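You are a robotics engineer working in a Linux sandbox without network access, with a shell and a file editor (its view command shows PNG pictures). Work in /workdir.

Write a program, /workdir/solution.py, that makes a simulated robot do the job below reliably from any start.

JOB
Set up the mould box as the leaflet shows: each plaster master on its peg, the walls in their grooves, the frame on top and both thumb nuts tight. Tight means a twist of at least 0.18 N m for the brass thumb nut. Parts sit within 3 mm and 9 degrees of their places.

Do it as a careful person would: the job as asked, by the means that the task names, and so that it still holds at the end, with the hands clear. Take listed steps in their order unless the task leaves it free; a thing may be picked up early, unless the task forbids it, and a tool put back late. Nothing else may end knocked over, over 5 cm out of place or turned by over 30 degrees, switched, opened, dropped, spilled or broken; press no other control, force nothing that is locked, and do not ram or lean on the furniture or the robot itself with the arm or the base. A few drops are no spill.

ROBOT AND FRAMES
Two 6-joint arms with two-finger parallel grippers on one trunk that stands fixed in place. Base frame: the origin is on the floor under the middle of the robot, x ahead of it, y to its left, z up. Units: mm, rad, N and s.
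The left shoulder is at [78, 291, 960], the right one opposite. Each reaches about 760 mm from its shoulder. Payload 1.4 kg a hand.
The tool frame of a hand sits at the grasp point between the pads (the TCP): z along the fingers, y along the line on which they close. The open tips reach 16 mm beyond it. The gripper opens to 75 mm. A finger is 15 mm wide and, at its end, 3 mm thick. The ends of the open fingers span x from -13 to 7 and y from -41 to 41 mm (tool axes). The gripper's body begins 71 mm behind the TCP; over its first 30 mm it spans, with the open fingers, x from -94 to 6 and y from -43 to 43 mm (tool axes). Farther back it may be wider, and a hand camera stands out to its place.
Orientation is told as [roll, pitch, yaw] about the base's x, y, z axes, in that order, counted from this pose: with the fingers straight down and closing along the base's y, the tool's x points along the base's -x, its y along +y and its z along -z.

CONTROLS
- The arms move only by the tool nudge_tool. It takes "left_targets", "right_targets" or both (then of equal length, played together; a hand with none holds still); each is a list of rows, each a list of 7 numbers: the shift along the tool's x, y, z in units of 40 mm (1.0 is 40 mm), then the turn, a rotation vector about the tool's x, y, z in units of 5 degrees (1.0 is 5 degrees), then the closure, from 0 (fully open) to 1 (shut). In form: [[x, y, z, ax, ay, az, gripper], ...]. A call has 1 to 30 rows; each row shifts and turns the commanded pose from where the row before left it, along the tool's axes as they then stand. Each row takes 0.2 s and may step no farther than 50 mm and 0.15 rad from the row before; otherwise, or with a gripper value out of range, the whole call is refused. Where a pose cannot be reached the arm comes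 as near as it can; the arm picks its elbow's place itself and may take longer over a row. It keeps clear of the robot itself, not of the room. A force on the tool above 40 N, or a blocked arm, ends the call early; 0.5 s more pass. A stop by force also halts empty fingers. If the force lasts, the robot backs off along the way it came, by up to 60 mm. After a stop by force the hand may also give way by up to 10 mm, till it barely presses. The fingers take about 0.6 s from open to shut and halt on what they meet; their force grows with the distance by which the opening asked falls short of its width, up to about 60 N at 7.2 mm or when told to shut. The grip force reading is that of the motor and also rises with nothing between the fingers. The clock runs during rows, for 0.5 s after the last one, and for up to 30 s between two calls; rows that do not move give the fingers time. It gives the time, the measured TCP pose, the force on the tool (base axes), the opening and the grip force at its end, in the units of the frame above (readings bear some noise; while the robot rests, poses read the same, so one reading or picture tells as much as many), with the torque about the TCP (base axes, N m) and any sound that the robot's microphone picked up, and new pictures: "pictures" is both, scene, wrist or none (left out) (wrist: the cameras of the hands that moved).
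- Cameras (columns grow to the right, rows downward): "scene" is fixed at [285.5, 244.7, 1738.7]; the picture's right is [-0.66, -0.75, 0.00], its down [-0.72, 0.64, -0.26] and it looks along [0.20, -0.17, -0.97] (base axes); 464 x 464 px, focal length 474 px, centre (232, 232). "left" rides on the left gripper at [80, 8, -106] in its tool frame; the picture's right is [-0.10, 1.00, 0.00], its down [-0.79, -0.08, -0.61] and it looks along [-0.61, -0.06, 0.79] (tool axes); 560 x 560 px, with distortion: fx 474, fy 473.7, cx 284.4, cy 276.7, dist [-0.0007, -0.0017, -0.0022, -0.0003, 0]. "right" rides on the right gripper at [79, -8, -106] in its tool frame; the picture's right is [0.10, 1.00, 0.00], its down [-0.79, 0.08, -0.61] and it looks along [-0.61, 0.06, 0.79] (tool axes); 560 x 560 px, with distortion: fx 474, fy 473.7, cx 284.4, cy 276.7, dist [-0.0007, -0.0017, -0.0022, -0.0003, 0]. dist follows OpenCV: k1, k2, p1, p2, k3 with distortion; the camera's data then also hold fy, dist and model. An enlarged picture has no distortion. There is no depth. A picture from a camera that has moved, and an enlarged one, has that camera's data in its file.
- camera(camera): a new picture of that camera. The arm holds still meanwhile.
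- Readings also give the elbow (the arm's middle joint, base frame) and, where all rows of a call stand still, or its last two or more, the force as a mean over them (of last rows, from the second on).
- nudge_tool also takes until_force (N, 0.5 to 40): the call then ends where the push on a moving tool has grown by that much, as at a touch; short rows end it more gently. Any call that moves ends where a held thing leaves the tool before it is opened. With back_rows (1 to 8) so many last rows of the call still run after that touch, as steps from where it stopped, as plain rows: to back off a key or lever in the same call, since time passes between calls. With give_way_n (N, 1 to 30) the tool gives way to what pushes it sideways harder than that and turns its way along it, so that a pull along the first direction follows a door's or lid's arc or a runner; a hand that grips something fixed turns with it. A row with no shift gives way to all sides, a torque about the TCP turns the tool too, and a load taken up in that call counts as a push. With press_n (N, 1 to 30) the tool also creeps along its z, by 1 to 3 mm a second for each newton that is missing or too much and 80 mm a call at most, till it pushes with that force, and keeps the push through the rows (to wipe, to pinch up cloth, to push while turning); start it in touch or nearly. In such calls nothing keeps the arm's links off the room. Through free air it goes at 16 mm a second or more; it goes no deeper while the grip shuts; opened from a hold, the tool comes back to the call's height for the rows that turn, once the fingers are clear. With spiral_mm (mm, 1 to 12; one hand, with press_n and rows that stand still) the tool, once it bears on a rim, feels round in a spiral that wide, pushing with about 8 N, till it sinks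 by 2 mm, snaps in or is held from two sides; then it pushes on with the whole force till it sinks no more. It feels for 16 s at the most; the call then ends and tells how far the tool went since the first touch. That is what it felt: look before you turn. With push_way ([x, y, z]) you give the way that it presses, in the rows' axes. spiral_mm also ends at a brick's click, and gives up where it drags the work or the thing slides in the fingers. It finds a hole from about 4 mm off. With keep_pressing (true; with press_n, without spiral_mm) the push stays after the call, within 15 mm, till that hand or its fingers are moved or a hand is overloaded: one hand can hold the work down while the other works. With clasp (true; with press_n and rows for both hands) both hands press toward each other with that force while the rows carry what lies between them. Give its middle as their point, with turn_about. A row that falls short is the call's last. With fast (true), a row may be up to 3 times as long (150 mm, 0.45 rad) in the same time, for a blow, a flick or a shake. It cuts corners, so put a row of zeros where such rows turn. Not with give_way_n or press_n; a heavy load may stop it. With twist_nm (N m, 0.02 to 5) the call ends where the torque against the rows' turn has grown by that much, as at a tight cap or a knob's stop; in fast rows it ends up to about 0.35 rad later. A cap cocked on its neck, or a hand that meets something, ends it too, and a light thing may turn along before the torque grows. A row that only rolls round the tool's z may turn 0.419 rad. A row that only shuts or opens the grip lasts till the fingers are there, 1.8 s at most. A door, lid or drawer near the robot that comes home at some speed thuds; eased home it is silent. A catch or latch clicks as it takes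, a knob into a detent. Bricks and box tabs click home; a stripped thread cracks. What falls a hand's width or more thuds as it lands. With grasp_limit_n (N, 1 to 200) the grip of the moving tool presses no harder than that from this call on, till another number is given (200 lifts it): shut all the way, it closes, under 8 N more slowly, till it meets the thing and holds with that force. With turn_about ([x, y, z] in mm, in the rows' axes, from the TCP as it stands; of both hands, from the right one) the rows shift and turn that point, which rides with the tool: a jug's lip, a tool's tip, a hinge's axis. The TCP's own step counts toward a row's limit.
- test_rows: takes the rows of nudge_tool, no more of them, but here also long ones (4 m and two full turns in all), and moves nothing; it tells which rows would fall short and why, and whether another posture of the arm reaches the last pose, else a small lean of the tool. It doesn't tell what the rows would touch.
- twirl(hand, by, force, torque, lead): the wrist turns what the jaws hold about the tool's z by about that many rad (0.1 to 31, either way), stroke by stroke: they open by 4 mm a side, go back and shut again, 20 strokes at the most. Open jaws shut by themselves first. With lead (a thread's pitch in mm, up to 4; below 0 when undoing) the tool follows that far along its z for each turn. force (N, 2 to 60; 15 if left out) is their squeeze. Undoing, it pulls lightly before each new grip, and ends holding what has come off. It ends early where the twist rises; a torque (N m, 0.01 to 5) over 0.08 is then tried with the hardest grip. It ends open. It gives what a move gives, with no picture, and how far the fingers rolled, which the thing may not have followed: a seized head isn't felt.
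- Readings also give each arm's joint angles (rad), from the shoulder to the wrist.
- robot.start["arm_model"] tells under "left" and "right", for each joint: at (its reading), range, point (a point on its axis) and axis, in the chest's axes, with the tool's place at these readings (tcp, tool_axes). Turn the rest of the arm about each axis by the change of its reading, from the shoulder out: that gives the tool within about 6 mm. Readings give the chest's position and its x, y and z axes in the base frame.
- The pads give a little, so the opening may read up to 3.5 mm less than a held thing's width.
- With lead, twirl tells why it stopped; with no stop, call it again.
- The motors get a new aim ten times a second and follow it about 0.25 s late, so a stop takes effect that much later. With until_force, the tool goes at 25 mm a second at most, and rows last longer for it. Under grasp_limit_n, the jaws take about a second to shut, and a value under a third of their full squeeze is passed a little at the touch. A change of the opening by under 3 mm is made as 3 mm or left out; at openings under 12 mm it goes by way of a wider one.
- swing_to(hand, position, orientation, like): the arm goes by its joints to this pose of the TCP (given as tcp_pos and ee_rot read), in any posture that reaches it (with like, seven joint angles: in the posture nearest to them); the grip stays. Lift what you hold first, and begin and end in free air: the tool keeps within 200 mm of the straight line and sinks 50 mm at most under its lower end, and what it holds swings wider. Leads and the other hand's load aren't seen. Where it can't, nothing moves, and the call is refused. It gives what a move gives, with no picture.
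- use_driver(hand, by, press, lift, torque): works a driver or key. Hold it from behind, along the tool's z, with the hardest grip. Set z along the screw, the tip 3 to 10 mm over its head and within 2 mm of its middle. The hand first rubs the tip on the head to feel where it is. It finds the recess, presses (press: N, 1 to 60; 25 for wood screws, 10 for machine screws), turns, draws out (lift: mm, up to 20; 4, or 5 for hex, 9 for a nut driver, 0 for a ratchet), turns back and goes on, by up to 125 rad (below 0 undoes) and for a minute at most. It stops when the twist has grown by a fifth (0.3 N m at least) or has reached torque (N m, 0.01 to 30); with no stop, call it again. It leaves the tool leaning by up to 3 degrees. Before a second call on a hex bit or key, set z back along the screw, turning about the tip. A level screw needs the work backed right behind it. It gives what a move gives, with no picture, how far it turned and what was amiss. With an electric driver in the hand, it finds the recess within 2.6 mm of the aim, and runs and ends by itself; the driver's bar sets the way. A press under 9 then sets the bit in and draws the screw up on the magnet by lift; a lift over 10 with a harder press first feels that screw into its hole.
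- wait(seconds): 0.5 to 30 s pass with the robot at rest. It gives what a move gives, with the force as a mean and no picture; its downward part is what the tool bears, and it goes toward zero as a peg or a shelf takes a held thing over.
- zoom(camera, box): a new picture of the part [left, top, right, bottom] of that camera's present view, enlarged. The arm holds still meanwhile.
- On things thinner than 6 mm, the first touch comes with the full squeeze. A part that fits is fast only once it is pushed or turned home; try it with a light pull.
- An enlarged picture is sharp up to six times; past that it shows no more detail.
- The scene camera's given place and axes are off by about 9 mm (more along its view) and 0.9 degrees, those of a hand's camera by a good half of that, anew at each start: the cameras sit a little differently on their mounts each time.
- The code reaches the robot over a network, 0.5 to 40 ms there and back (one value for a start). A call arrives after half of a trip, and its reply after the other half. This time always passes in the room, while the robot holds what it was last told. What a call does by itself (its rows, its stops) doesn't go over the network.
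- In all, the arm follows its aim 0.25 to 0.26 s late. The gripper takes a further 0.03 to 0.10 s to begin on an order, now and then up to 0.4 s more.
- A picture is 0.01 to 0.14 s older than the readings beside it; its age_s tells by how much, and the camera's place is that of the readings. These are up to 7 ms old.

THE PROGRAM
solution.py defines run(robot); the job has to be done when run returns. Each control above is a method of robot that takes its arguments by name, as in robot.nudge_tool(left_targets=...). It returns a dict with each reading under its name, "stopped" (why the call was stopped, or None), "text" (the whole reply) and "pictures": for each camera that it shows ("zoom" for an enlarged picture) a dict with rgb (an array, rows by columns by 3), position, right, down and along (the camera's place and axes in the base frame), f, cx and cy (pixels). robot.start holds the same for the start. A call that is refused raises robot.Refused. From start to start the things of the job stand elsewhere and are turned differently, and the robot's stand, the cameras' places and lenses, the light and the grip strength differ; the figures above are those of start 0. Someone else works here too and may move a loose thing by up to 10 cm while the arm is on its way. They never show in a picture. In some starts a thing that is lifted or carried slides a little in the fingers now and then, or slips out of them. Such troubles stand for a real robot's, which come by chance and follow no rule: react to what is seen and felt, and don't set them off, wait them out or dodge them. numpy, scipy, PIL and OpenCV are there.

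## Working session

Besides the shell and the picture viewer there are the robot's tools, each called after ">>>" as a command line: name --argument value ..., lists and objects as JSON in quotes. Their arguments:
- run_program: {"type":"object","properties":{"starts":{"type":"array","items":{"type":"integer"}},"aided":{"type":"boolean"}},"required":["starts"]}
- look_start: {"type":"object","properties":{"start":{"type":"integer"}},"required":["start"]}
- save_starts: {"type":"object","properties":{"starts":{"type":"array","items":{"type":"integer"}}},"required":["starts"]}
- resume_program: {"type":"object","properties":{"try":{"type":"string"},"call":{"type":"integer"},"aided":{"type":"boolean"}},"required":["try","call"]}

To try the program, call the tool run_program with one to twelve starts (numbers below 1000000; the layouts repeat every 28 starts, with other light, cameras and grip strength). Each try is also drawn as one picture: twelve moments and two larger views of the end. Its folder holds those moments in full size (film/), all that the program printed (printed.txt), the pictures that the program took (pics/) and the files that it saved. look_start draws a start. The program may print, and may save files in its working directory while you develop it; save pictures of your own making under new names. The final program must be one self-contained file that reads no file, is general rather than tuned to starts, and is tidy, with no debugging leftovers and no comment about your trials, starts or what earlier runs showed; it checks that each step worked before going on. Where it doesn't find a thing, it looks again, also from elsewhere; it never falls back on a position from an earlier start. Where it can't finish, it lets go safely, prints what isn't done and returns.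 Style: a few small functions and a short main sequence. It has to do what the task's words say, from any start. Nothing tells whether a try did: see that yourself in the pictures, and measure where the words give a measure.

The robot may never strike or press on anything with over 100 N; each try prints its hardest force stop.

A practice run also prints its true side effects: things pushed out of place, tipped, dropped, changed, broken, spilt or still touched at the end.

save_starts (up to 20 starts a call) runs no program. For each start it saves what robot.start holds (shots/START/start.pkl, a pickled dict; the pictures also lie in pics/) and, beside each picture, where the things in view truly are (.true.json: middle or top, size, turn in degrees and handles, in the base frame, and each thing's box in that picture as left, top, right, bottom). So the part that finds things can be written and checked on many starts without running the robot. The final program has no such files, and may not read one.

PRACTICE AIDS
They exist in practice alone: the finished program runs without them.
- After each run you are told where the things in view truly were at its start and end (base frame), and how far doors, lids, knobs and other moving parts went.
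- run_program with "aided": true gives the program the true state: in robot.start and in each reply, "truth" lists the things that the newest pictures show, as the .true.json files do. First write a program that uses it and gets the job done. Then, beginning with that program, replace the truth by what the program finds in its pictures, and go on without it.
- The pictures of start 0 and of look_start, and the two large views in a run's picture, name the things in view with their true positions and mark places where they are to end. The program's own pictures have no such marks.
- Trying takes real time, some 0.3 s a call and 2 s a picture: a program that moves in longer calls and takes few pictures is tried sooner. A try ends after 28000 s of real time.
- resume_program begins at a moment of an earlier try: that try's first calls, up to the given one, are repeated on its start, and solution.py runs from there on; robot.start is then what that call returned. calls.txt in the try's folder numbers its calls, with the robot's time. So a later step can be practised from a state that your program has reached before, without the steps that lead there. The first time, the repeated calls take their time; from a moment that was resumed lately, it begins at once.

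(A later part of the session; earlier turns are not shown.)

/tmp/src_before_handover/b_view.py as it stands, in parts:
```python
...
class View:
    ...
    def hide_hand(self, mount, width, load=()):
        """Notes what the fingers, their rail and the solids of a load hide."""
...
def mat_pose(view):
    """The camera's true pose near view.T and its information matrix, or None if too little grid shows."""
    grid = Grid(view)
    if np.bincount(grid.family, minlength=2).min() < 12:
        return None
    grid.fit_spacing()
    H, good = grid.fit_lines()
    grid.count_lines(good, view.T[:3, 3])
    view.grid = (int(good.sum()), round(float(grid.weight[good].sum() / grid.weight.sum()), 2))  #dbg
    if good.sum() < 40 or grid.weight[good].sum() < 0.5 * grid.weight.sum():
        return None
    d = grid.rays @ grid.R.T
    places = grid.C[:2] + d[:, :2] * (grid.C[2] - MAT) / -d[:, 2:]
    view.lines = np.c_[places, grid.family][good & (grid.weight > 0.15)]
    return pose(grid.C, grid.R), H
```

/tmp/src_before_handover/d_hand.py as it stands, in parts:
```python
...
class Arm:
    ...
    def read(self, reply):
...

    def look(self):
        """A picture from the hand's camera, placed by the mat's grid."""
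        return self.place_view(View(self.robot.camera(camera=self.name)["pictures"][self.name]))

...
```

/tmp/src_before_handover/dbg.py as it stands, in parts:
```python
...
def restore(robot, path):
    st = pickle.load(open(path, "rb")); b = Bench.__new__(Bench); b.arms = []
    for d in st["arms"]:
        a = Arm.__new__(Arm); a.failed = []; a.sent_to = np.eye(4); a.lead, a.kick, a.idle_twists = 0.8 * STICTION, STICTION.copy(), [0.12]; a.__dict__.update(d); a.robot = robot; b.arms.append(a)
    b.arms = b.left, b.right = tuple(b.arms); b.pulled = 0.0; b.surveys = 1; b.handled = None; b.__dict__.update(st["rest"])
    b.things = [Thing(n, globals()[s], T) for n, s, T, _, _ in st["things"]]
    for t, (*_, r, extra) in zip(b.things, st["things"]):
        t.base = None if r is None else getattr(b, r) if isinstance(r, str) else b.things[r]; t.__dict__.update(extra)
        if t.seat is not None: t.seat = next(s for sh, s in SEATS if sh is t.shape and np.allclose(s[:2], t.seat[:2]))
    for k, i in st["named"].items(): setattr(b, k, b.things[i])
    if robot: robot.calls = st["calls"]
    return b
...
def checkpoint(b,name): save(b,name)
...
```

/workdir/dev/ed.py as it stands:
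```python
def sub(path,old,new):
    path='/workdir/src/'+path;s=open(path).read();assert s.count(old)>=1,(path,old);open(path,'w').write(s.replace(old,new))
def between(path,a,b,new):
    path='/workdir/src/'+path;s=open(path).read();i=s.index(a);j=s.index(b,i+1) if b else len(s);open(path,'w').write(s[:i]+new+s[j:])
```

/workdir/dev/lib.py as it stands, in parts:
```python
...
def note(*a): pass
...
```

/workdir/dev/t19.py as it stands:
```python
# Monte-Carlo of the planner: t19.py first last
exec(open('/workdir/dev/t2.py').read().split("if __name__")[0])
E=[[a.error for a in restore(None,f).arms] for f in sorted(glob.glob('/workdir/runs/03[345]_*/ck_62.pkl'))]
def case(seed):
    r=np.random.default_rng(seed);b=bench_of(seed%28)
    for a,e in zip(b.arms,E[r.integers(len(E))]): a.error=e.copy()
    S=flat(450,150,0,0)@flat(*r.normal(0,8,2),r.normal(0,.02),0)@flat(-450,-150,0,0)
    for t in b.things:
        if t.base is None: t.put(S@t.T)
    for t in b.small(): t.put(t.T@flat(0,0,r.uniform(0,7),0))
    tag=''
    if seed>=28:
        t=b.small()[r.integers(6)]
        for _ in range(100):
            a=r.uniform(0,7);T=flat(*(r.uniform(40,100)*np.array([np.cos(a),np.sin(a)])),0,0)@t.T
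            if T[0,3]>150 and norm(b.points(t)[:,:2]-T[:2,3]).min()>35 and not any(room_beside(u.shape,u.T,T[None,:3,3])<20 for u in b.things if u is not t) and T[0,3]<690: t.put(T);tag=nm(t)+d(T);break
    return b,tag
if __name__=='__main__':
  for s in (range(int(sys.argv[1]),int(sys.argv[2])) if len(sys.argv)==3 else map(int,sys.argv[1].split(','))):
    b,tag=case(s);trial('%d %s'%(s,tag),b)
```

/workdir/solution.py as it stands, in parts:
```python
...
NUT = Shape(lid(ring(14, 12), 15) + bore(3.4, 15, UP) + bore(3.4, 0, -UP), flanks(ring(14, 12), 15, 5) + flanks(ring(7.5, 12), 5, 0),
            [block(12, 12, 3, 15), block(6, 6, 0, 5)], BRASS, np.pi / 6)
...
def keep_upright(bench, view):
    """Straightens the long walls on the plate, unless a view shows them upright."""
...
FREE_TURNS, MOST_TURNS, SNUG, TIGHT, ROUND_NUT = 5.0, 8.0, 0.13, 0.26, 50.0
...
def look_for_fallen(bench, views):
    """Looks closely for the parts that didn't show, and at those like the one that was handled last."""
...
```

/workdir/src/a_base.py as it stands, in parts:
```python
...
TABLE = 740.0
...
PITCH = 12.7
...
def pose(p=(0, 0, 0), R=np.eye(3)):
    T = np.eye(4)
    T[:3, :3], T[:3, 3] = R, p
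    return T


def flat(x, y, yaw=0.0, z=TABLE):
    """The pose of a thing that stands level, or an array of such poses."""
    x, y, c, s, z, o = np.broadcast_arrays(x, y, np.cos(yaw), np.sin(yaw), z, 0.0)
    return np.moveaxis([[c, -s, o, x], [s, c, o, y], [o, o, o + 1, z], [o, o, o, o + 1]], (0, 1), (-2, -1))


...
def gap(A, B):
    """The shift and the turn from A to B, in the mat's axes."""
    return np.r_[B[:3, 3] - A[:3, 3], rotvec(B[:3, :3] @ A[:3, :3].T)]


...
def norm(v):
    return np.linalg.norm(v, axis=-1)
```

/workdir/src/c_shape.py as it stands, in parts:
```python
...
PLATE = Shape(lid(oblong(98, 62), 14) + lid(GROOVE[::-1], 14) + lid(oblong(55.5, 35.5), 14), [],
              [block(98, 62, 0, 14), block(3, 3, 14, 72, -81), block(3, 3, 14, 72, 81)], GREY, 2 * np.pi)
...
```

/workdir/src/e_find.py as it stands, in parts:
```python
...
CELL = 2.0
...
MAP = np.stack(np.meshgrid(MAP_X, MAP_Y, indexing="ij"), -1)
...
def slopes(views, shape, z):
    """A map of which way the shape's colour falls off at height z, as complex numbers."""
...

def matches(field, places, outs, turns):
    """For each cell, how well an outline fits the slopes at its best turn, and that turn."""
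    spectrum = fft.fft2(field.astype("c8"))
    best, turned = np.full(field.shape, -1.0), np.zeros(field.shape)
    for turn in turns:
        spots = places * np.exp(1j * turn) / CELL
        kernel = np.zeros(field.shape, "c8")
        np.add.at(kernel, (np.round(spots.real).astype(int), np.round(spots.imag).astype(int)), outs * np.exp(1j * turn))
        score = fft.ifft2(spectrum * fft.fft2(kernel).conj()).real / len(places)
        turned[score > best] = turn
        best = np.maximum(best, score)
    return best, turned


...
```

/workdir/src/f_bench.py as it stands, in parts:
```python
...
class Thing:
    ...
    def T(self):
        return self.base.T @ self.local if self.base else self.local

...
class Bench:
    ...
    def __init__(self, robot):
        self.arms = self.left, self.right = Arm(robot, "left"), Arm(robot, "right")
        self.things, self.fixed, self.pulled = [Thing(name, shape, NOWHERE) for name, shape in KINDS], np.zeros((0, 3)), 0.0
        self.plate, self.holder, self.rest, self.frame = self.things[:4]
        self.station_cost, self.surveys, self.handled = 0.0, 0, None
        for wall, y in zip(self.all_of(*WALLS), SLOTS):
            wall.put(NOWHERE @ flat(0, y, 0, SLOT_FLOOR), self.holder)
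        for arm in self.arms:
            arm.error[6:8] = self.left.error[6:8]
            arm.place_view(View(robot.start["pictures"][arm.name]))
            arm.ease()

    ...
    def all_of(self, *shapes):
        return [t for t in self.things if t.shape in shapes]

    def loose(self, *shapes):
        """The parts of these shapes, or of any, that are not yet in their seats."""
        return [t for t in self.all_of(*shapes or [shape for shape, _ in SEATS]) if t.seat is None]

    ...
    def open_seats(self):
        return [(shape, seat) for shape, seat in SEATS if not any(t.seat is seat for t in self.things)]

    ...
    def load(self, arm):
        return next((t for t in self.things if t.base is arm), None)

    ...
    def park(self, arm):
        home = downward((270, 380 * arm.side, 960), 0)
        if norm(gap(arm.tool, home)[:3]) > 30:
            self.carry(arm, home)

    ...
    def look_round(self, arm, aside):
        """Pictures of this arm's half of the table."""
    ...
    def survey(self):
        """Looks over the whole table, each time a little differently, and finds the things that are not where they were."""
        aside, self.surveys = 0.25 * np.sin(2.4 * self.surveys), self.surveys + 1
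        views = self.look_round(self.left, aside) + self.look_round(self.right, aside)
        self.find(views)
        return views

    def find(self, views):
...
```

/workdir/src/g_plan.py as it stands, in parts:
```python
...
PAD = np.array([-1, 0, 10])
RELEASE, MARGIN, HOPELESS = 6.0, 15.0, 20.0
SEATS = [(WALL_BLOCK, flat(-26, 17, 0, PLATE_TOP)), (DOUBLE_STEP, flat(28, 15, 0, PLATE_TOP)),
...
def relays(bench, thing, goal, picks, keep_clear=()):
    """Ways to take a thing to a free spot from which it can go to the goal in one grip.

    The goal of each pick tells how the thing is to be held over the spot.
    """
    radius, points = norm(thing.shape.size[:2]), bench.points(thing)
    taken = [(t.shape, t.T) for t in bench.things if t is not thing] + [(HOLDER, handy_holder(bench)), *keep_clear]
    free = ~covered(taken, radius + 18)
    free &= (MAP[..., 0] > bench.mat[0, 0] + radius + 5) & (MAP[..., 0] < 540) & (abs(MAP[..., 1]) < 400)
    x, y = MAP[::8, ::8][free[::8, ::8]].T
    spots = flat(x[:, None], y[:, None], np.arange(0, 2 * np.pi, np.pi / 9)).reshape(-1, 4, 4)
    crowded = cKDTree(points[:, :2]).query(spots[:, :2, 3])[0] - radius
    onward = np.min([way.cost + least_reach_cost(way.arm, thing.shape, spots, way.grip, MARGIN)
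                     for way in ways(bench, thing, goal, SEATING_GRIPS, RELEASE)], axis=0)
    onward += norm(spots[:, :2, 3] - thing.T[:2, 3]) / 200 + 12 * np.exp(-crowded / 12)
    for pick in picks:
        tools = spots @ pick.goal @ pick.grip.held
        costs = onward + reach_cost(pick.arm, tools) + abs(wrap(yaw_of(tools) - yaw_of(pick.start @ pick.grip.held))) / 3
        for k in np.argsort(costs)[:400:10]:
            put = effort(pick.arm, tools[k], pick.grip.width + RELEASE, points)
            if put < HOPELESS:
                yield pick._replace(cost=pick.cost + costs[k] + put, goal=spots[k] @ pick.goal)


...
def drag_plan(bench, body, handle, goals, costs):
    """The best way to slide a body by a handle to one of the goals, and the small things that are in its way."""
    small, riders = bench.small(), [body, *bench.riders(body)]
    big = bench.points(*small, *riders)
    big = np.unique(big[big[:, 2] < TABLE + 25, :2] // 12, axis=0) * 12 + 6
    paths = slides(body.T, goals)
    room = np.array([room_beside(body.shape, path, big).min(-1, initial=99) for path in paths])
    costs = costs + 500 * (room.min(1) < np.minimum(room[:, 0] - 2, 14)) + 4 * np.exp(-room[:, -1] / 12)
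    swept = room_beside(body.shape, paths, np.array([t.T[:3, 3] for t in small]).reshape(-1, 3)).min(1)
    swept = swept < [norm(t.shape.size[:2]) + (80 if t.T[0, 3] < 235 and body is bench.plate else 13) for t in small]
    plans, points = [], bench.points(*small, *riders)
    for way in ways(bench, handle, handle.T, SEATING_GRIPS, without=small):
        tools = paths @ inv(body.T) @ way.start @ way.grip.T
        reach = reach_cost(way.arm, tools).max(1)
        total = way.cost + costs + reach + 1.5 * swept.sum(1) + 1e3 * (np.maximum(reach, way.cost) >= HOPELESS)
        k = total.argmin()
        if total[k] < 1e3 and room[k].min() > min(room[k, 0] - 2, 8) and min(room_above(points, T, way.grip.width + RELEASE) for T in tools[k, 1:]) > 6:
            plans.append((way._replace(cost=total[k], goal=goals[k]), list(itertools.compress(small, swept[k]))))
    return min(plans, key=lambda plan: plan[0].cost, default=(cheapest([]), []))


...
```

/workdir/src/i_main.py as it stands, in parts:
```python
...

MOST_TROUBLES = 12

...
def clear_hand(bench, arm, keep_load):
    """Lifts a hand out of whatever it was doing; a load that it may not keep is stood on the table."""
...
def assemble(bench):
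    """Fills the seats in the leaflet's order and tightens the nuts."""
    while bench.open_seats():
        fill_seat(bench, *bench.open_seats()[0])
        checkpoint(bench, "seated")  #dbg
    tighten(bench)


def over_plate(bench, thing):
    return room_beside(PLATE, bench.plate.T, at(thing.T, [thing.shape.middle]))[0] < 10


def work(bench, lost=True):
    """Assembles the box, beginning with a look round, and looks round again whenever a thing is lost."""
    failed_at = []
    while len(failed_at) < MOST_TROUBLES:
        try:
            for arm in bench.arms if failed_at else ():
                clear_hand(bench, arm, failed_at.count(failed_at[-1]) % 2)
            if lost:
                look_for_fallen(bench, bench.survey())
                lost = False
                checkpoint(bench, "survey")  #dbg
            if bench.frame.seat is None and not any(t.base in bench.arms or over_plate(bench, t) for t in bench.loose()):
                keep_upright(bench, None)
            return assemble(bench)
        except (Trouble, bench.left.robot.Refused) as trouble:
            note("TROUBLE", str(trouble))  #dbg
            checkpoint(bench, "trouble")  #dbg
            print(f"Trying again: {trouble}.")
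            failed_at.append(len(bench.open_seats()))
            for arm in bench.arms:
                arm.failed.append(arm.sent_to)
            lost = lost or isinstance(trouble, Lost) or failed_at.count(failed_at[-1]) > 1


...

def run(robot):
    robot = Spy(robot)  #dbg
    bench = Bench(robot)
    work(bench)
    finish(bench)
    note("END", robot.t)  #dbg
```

```bash
cd /workdir && cat > /tmp/p1.py <<'EOF'
exec(open('/workdir/dev/ed.py').read())
sub('b_view.py','''    if good.sum() < 40 or grid.weight[good].sum() < 0.5 * grid.weight.sum():
        return None
''','''    jump = gap(view.T, pose(grid.C, grid.R))
    needed = 0.5 if norm(jump * [1, 1, 1, 150, 150, 150]) < 10 else 0.75
    if good.sum() < 40 or grid.weight[good].sum() < needed * grid.weight.sum() or norm(jump[3:]) > 0.25:
        return None
''')
sub('e_find.py','''def matches(field''','''def miscount(views, others):
    """By which whole squares of the mat's bold lines the other views have to be shifted to agree with these."""
    first, second = (slopes(group, PLATE, TABLE + 7) for group in (views, others))
    shifts = 4 * PITCH * np.array(list(itertools.product((0, 1, -1), repeat=2)))
    return max(shifts, key=lambda shift: np.vdot(first, np.roll(second, np.round(shift / CELL).astype(int), (0, 1))).real)


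def matches(field''')
sub('f_bench.py','''        views = self.look_round(self.left, aside) + self.look_round(self.right, aside)
        self.find(views)
        return views
''','''        left, right = (self.look_round(arm, aside) for arm in self.arms)
        shift = miscount(left, right)
        note("miscount", shift, self.left.error[6:8], self.right.error[6:8])  #dbg
        if norm(self.right.error[6:8] + shift) < norm(self.left.error[6:8] - shift) or self.surveys > 1:
            self.right.recount(right, shift)
        else:
            self.left.recount(left, -shift)
        self.find(left + right)
        return left + right
''')
sub('d_hand.py','''    def look(self):
        """A picture from the hand's camera, placed''','''    def recount(self, views, shift):
        """Shifts the arm's foot and its views over the mat."""
        self.error[6:8] += shift
        for view in views:
            view.T, view.lines = flat(*shift, 0, 0) @ view.T, view.lines + [*shift, 0]

    def look(self):
        """A picture from the hand's camera, placed''')
EOF
python3 /tmp/p1.py && cat > dev/t34.py <<'EOF'
exec(open('/workdir/dev/t26.py').read().split("if __name__")[0])
for R in sys.argv[1:]:
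    L=open(R+'/log.txt').read().split('\n')
    n0=2
    b=restore(None,sorted(glob.glob(R+'/ck_*.pkl'),key=lambda f:int(f.split('_')[-1][:-4]))[0])
    vs=[load(R,k) for k in range(n0,n0+18)]
    for v in vs: v.hide_hand(getattr(b,v.d['name']).mount,v.width)
    l=[v for v in vs if v.d['name']=='left'];r=[v for v in vs if v.d['name']=='right']
    first, second = (slopes(group, PLATE, TABLE + 7) for group in (l,r))
    shifts = 4 * PITCH * np.array(list(itertools.product((0, 1, -1), repeat=2)))
    sc=np.array([np.vdot(first, np.roll(second, np.round(shift / CELL).astype(int), (0, 1))).real for shift in shifts])
    print(R,len(l),len(r),miscount(l,r),sc.round(),b.left.error[6:8],b.right.error[6:8])
EOF
python3 dev/t34.py runs/046_* runs/043_*
```

```text
runs/046_start73 9 9 [0. 0.] [2400.  420.  724.  315.   72.  687.  297.  221.  210.] [-7.9  12.58] [-23.83  12.56]
runs/046_start74 9 9 [0. 0.] [3111. 1981. 2487.  108.  290.  525.  522.  456.  341.] [-5.12 16.6 ] [-21.54  12.59]
runs/046_start75 9 9 [0. 0.] [2802. 1737. 2594.  481.  359.  651.  596.  749.  701.] [ 3.89 11.65] [-11.7   15.38]
runs/046_start76 9 9 [0. 0.] [2617.  610. 1078.  209.   19.  644.  537.  445.  418.] [-13.    16.62] [ 3.66 15.52]
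runs/046_start77 9 9 [  0.  -50.8] [1294.  716. 1354.  -69.  251.  315.   62.  456.  349.] [-12.73  16.  ] [-2.39 16.4 ]
runs/046_start78 9 9 [0. 0.] [3117. 1214. 1569.  401.  132.  359.  343.  407.  241.] [-6.35 18.54] [-10.66  16.98]
runs/046_start79 9 9 [0. 0.] [3107.  911. 1766.  352.  252.  648.  102.  107.  158.] [-13.37  11.9 ] [-3.95 13.21]
runs/046_start80 9 9 [0. 0.] [1899. 1134. 1528.  332.  198.  460.  515.  547.  150.] [-5.16 17.25] [-27.73  15.93]
runs/046_start81 9 9 [0. 0.] [2466. 1093. 1160.  293.  382.  281.  187.  135.  321.] [ 0.78 14.96] [-6.35 12.89]
runs/046_start82 9 9 [50.8  0. ] [ 884.  521.   19. 2142.  294.  722. -108.  249.  170.] [19.14 17.55] [-14.07  20.15]
runs/046_start83 9 9 [0. 0.] [2532. 1292. 1329.   34.   71.  343.  387.  177.   25.] [-32.5   14.59] [-5.67 15.9 ]
runs/046_start84 9 9 [0. 0.] [1922. 1136. 1282.   33.  216.  687.  452.  176.  327.] [-11.44  10.14] [-19.84  13.41]
runs/043_start53 9 9 [0. 0.] [2680. 1382. 1377.  477.  541.  416.  230.  363.  302.] [ 0.27 15.34] [-6.26 13.79]
runs/043_start55 10 8 [0. 0.] [2533. 1259. 1307.   17.   60.  447.  368.  193.   93.] [-31.93  16.28] [-5.85 15.76]
runs/043_start65 10 8 [0. 0.] [2604.  -74. 1097.  673.  -41.  651.  -76.   59.  318.] [-36.02  16.46] [-12.59  15.47]
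runs/043_start66 9 9 [0. 0.] [1903. 1121. 1854.  243.  166.  389.    9.   28.  574.] [-14.16  16.17] [-28.52  13.72]
runs/043_start67 9 9 [0. 0.] [3220. 1775. 2188.  139.  132.  436.  363.  445.  316.] [-9.44 21.46] [-4.36 17.53]
runs/043_start68 9 9 [0. 0.] [2695. 1337. 2146.  455.  304.  572.  585.  301.  634.] [-9.73 11.26] [-3.35 14.09]
runs/043_start69 9 9 [0. 0.] [2591.  928.  969.  292.   52.  513.  554.  377.  269.] [-15.16  16.21] [-20.05  17.55]
runs/043_start70 9 9 [0. 0.] [1847. 1014. 1481.  786.  315.  364.  627.  590.  339.] [-10.37  12.73] [-13.07  14.21]
runs/043_start71 9 9 [0. 0.] [2695. 1119. 1735.  492.  165.  713.  264.  413.  234.] [-9.45 12.67] [-13.24  16.39]
runs/043_start72 9 9 [0. 0.] [2831. 1244. 1688.  235.  140.  642.  629.  457.  248.] [-14.31  13.05] [-19.52  15.62]
```

```bash
cd /workdir && cat > /tmp/p1.py <<'EOF'
exec(open('/workdir/dev/ed.py').read())
between('e_find.py','def miscount','def matches','''def miscount(views, others):
    """By how much, in whole squares of the mat's bold lines, the other views lie short of these in x."""
    first, second = (slopes(group, PLATE, TABLE + 7) for group in (views, others))
    return max((0, 4 * PITCH, -4 * PITCH), key=lambda shift: np.vdot(first, np.roll(second, round(shift / CELL), 0)).real)


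''')
between('f_bench.py','        shift = miscount','        self.find(left','''        shift = miscount(left, right)
        note("miscount", shift, self.left.error[6:8], self.right.error[6:8])  #dbg
        if abs(self.right.error[6] + shift) < abs(self.left.error[6] - shift):
            self.right.recount(right, shift)
        else:
            self.left.recount(left, -shift)
''')
between('d_hand.py','    def recount','    def look(self)','''    def recount(self, views, shift):
        """Shifts the arm's foot and its views along x."""
        self.error[6] += shift
        for view in views:
            view.T, view.lines = pose((shift, 0, 0)) @ view.T, view.lines + [shift, 0, 0]

''')
sub('g_plan.py','(MAP[..., 0] > bench.mat[0, 0] + radius + 5)','(MAP[..., 0] > max(bench.mat[0, 0] + radius + 5, CLOSE_BY + 10))')
sub('g_plan.py','t.T[0, 3] < 235 and','t.T[0, 3] < CLOSE_BY and')
sub('g_plan.py','RELEASE, MARGIN, HOPELESS = 6.0, 15.0, 20.0','RELEASE, MARGIN, HOPELESS, CLOSE_BY = 6.0, 15.0, 20.0, 235.0')
EOF
python3 /tmp/p1.py; cat dev/t2.py | head -80
```

```text
# the real planner with mock skills
exec(open('/workdir/dev/sim.py').read())
def d(T): return '(%d,%d,%d)'%(*T[:2,3],np.degrees(yaw_of(T)))
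def lean(g): return round(float(np.arccos(-g.T[2,2])),2)
def nm(t): return ''.join(w[0] for w in t.name.split())
def checkpoint(*a): pass
def pick(b,p): pass
def put_down(b,p):
    out.append('%s>%s%s%s'%(nm(p.thing),p.arm.name[0],' l%g'%lean(p.grip) if lean(p.grip)>.7 else '',' c%.0f'%p.cost if p.cost>8 else ''));p.thing.put(p.goal)
def slide(b,p,body):
    out.append('DRAG %s %s%s'%(nm(body),p.arm.name[0],d(p.goal) if body is b.plate else '%.0f'%norm(gap(body.T,p.goal)[:3])));body.put(p.goal)
def seat_part(b,p,seat):
    if p.cost>7: out.append('%s:%s%.0f%s'%(nm(p.thing),p.arm.name[0].upper(),p.cost,' LEAN%g'%lean(p.grip) if lean(p.grip) else ''))
    p.thing.put(b.plate.T@seat,b.plate);p.thing.seat=seat
def tighten(b):
    out.append('N '+' '.join('%.1f'%max(np.ptp(widest_stroke(b,a,n)) for a in b.arms) for n in b.all_of(NUT)))
def trial(s,b):
    global out
    t0=time.time();out=[]
    try: assemble(b)
    except Trouble as e: out.append('TROUBLE '+str(e))
    print(s,'%.0fs'%(time.time()-t0),'; '.join(out),flush=True)
if __name__=='__main__':
  for s in sys.argv[1:]:
    trial(s,bench_of(int(s)) if s.isdigit() else restore(None,glob.glob('/workdir/runs/'+s)[0]))
```

```bash
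cd /workdir && (timeout 500 python3 dev/t19.py 0 60 > /tmp/a.txt 2>&1 & timeout 500 python3 dev/t19.py 60 120 > /tmp/b.txt 2>&1; wait); cat /tmp/a.txt /tmp/b.txt | wc -l; grep -h -E "TROUBLE|Error|c[12][0-9]" /tmp/a.txt /tmp/b.txt | cut -c1-260
```

```text
20
2  67s fs>l; c>l; tn>l; DRAG p l(400,120,-94); wb>l l0.87; DRAG h l87; ds>l l0.87 c18; DRAG h l87; f:R12 LEAN0.3; N 4.1 4.1
6  62s c>r; tn>l; DRAG p l(400,40,-117); ds>l; DRAG h l139; wb>l l0.91 c14; DRAG h l139; f:R13 LEAN0.6; N 4.1 4.1
69 fs(669,140,-14) 61s DRAG p l(340,120,-39); ds>l; c>l l0.91 c11; fs>l l0.72; DRAG h l97; DRAG h l97; N 4.2 4.1
```

```bash
cd /workdir && cat > /tmp/p1.py <<'EOF'
exec(open('/workdir/dev/ed.py').read())
between('i_main.py','def work(','def run(','''def work(bench):
    """Assembles the box, beginning with a look round, and looks round again whenever a thing is lost."""
    failed_at, lost, repeats = [], True, 0
    while len(failed_at) < MOST_TROUBLES and repeats < MOST_REPEATS:
        try:
            for arm in bench.arms if failed_at else ():
                clear_hand(bench, arm, repeats % 2)
            if lost:
                look_for_fallen(bench, bench.survey())
                lost = False
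                checkpoint(bench, "survey")  #dbg
            if bench.frame.seat is None and not any(t.base in bench.arms or over_plate(bench, t) for t in bench.loose()):
                keep_upright(bench, None)
            return assemble(bench)
        except bench.setbacks as trouble:
            note("TROUBLE", repr(trouble))  #dbg
            checkpoint(bench, "trouble")  #dbg
            print(f"Trying again: {trouble}.")
            failed_at.append(len(bench.open_seats()))
            repeats = failed_at.count(failed_at[-1])
            lost = lost or isinstance(trouble, Lost) or repeats > 1
            for arm in bench.arms:
                arm.failed.append(arm.sent_to)


def finish(bench):
    """Takes the hands away and tells what isn't done."""
    for arm in bench.arms:
        with contextlib.suppress(*bench.setbacks):
            clear_hand(bench, arm, False)
            bench.park(arm)
    undone = [f"the {t.name} is not in its place" for t in bench.loose()]
    undone += ["a thumb nut is not tight" for nut in bench.all_of(NUT) if nut.twist < TIGHT]
    print("Not done: " + "; ".join(undone) + "." if undone else "The mould box is set up.")


''')
sub('i_main.py','MOST_TROUBLES = 12','MOST_TROUBLES, MOST_REPEATS = 12, 6')
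sub('f_bench.py','''        self.station_cost, self.surveys, self.handled = 0.0, 0, None
''','''        self.station_cost, self.surveys, self.handled = 0.0, 0, None
        self.setbacks = Trouble, robot.Refused, np.linalg.LinAlgError
''')
sub('dbg.py','''b.pulled = 0.0; b.surveys = 1;''','''b.pulled = 0.0; b.setbacks = (Trouble, robot.Refused) if robot else (Trouble,); b.surveys = 1;''')
EOF
python3 /tmp/p1.py; echo 'MOST_TROUBLES, MOST_REPEATS = 5, 3' > dev/e15.py; dev/build.sh final && python3 -m pyflakes solution.py 2>&1 | head; wc solution.py; dev/build.sh dev/e15.py
```

```text
python3.13: No module named pyflakes
  2311  15201 113385 solution.py
```

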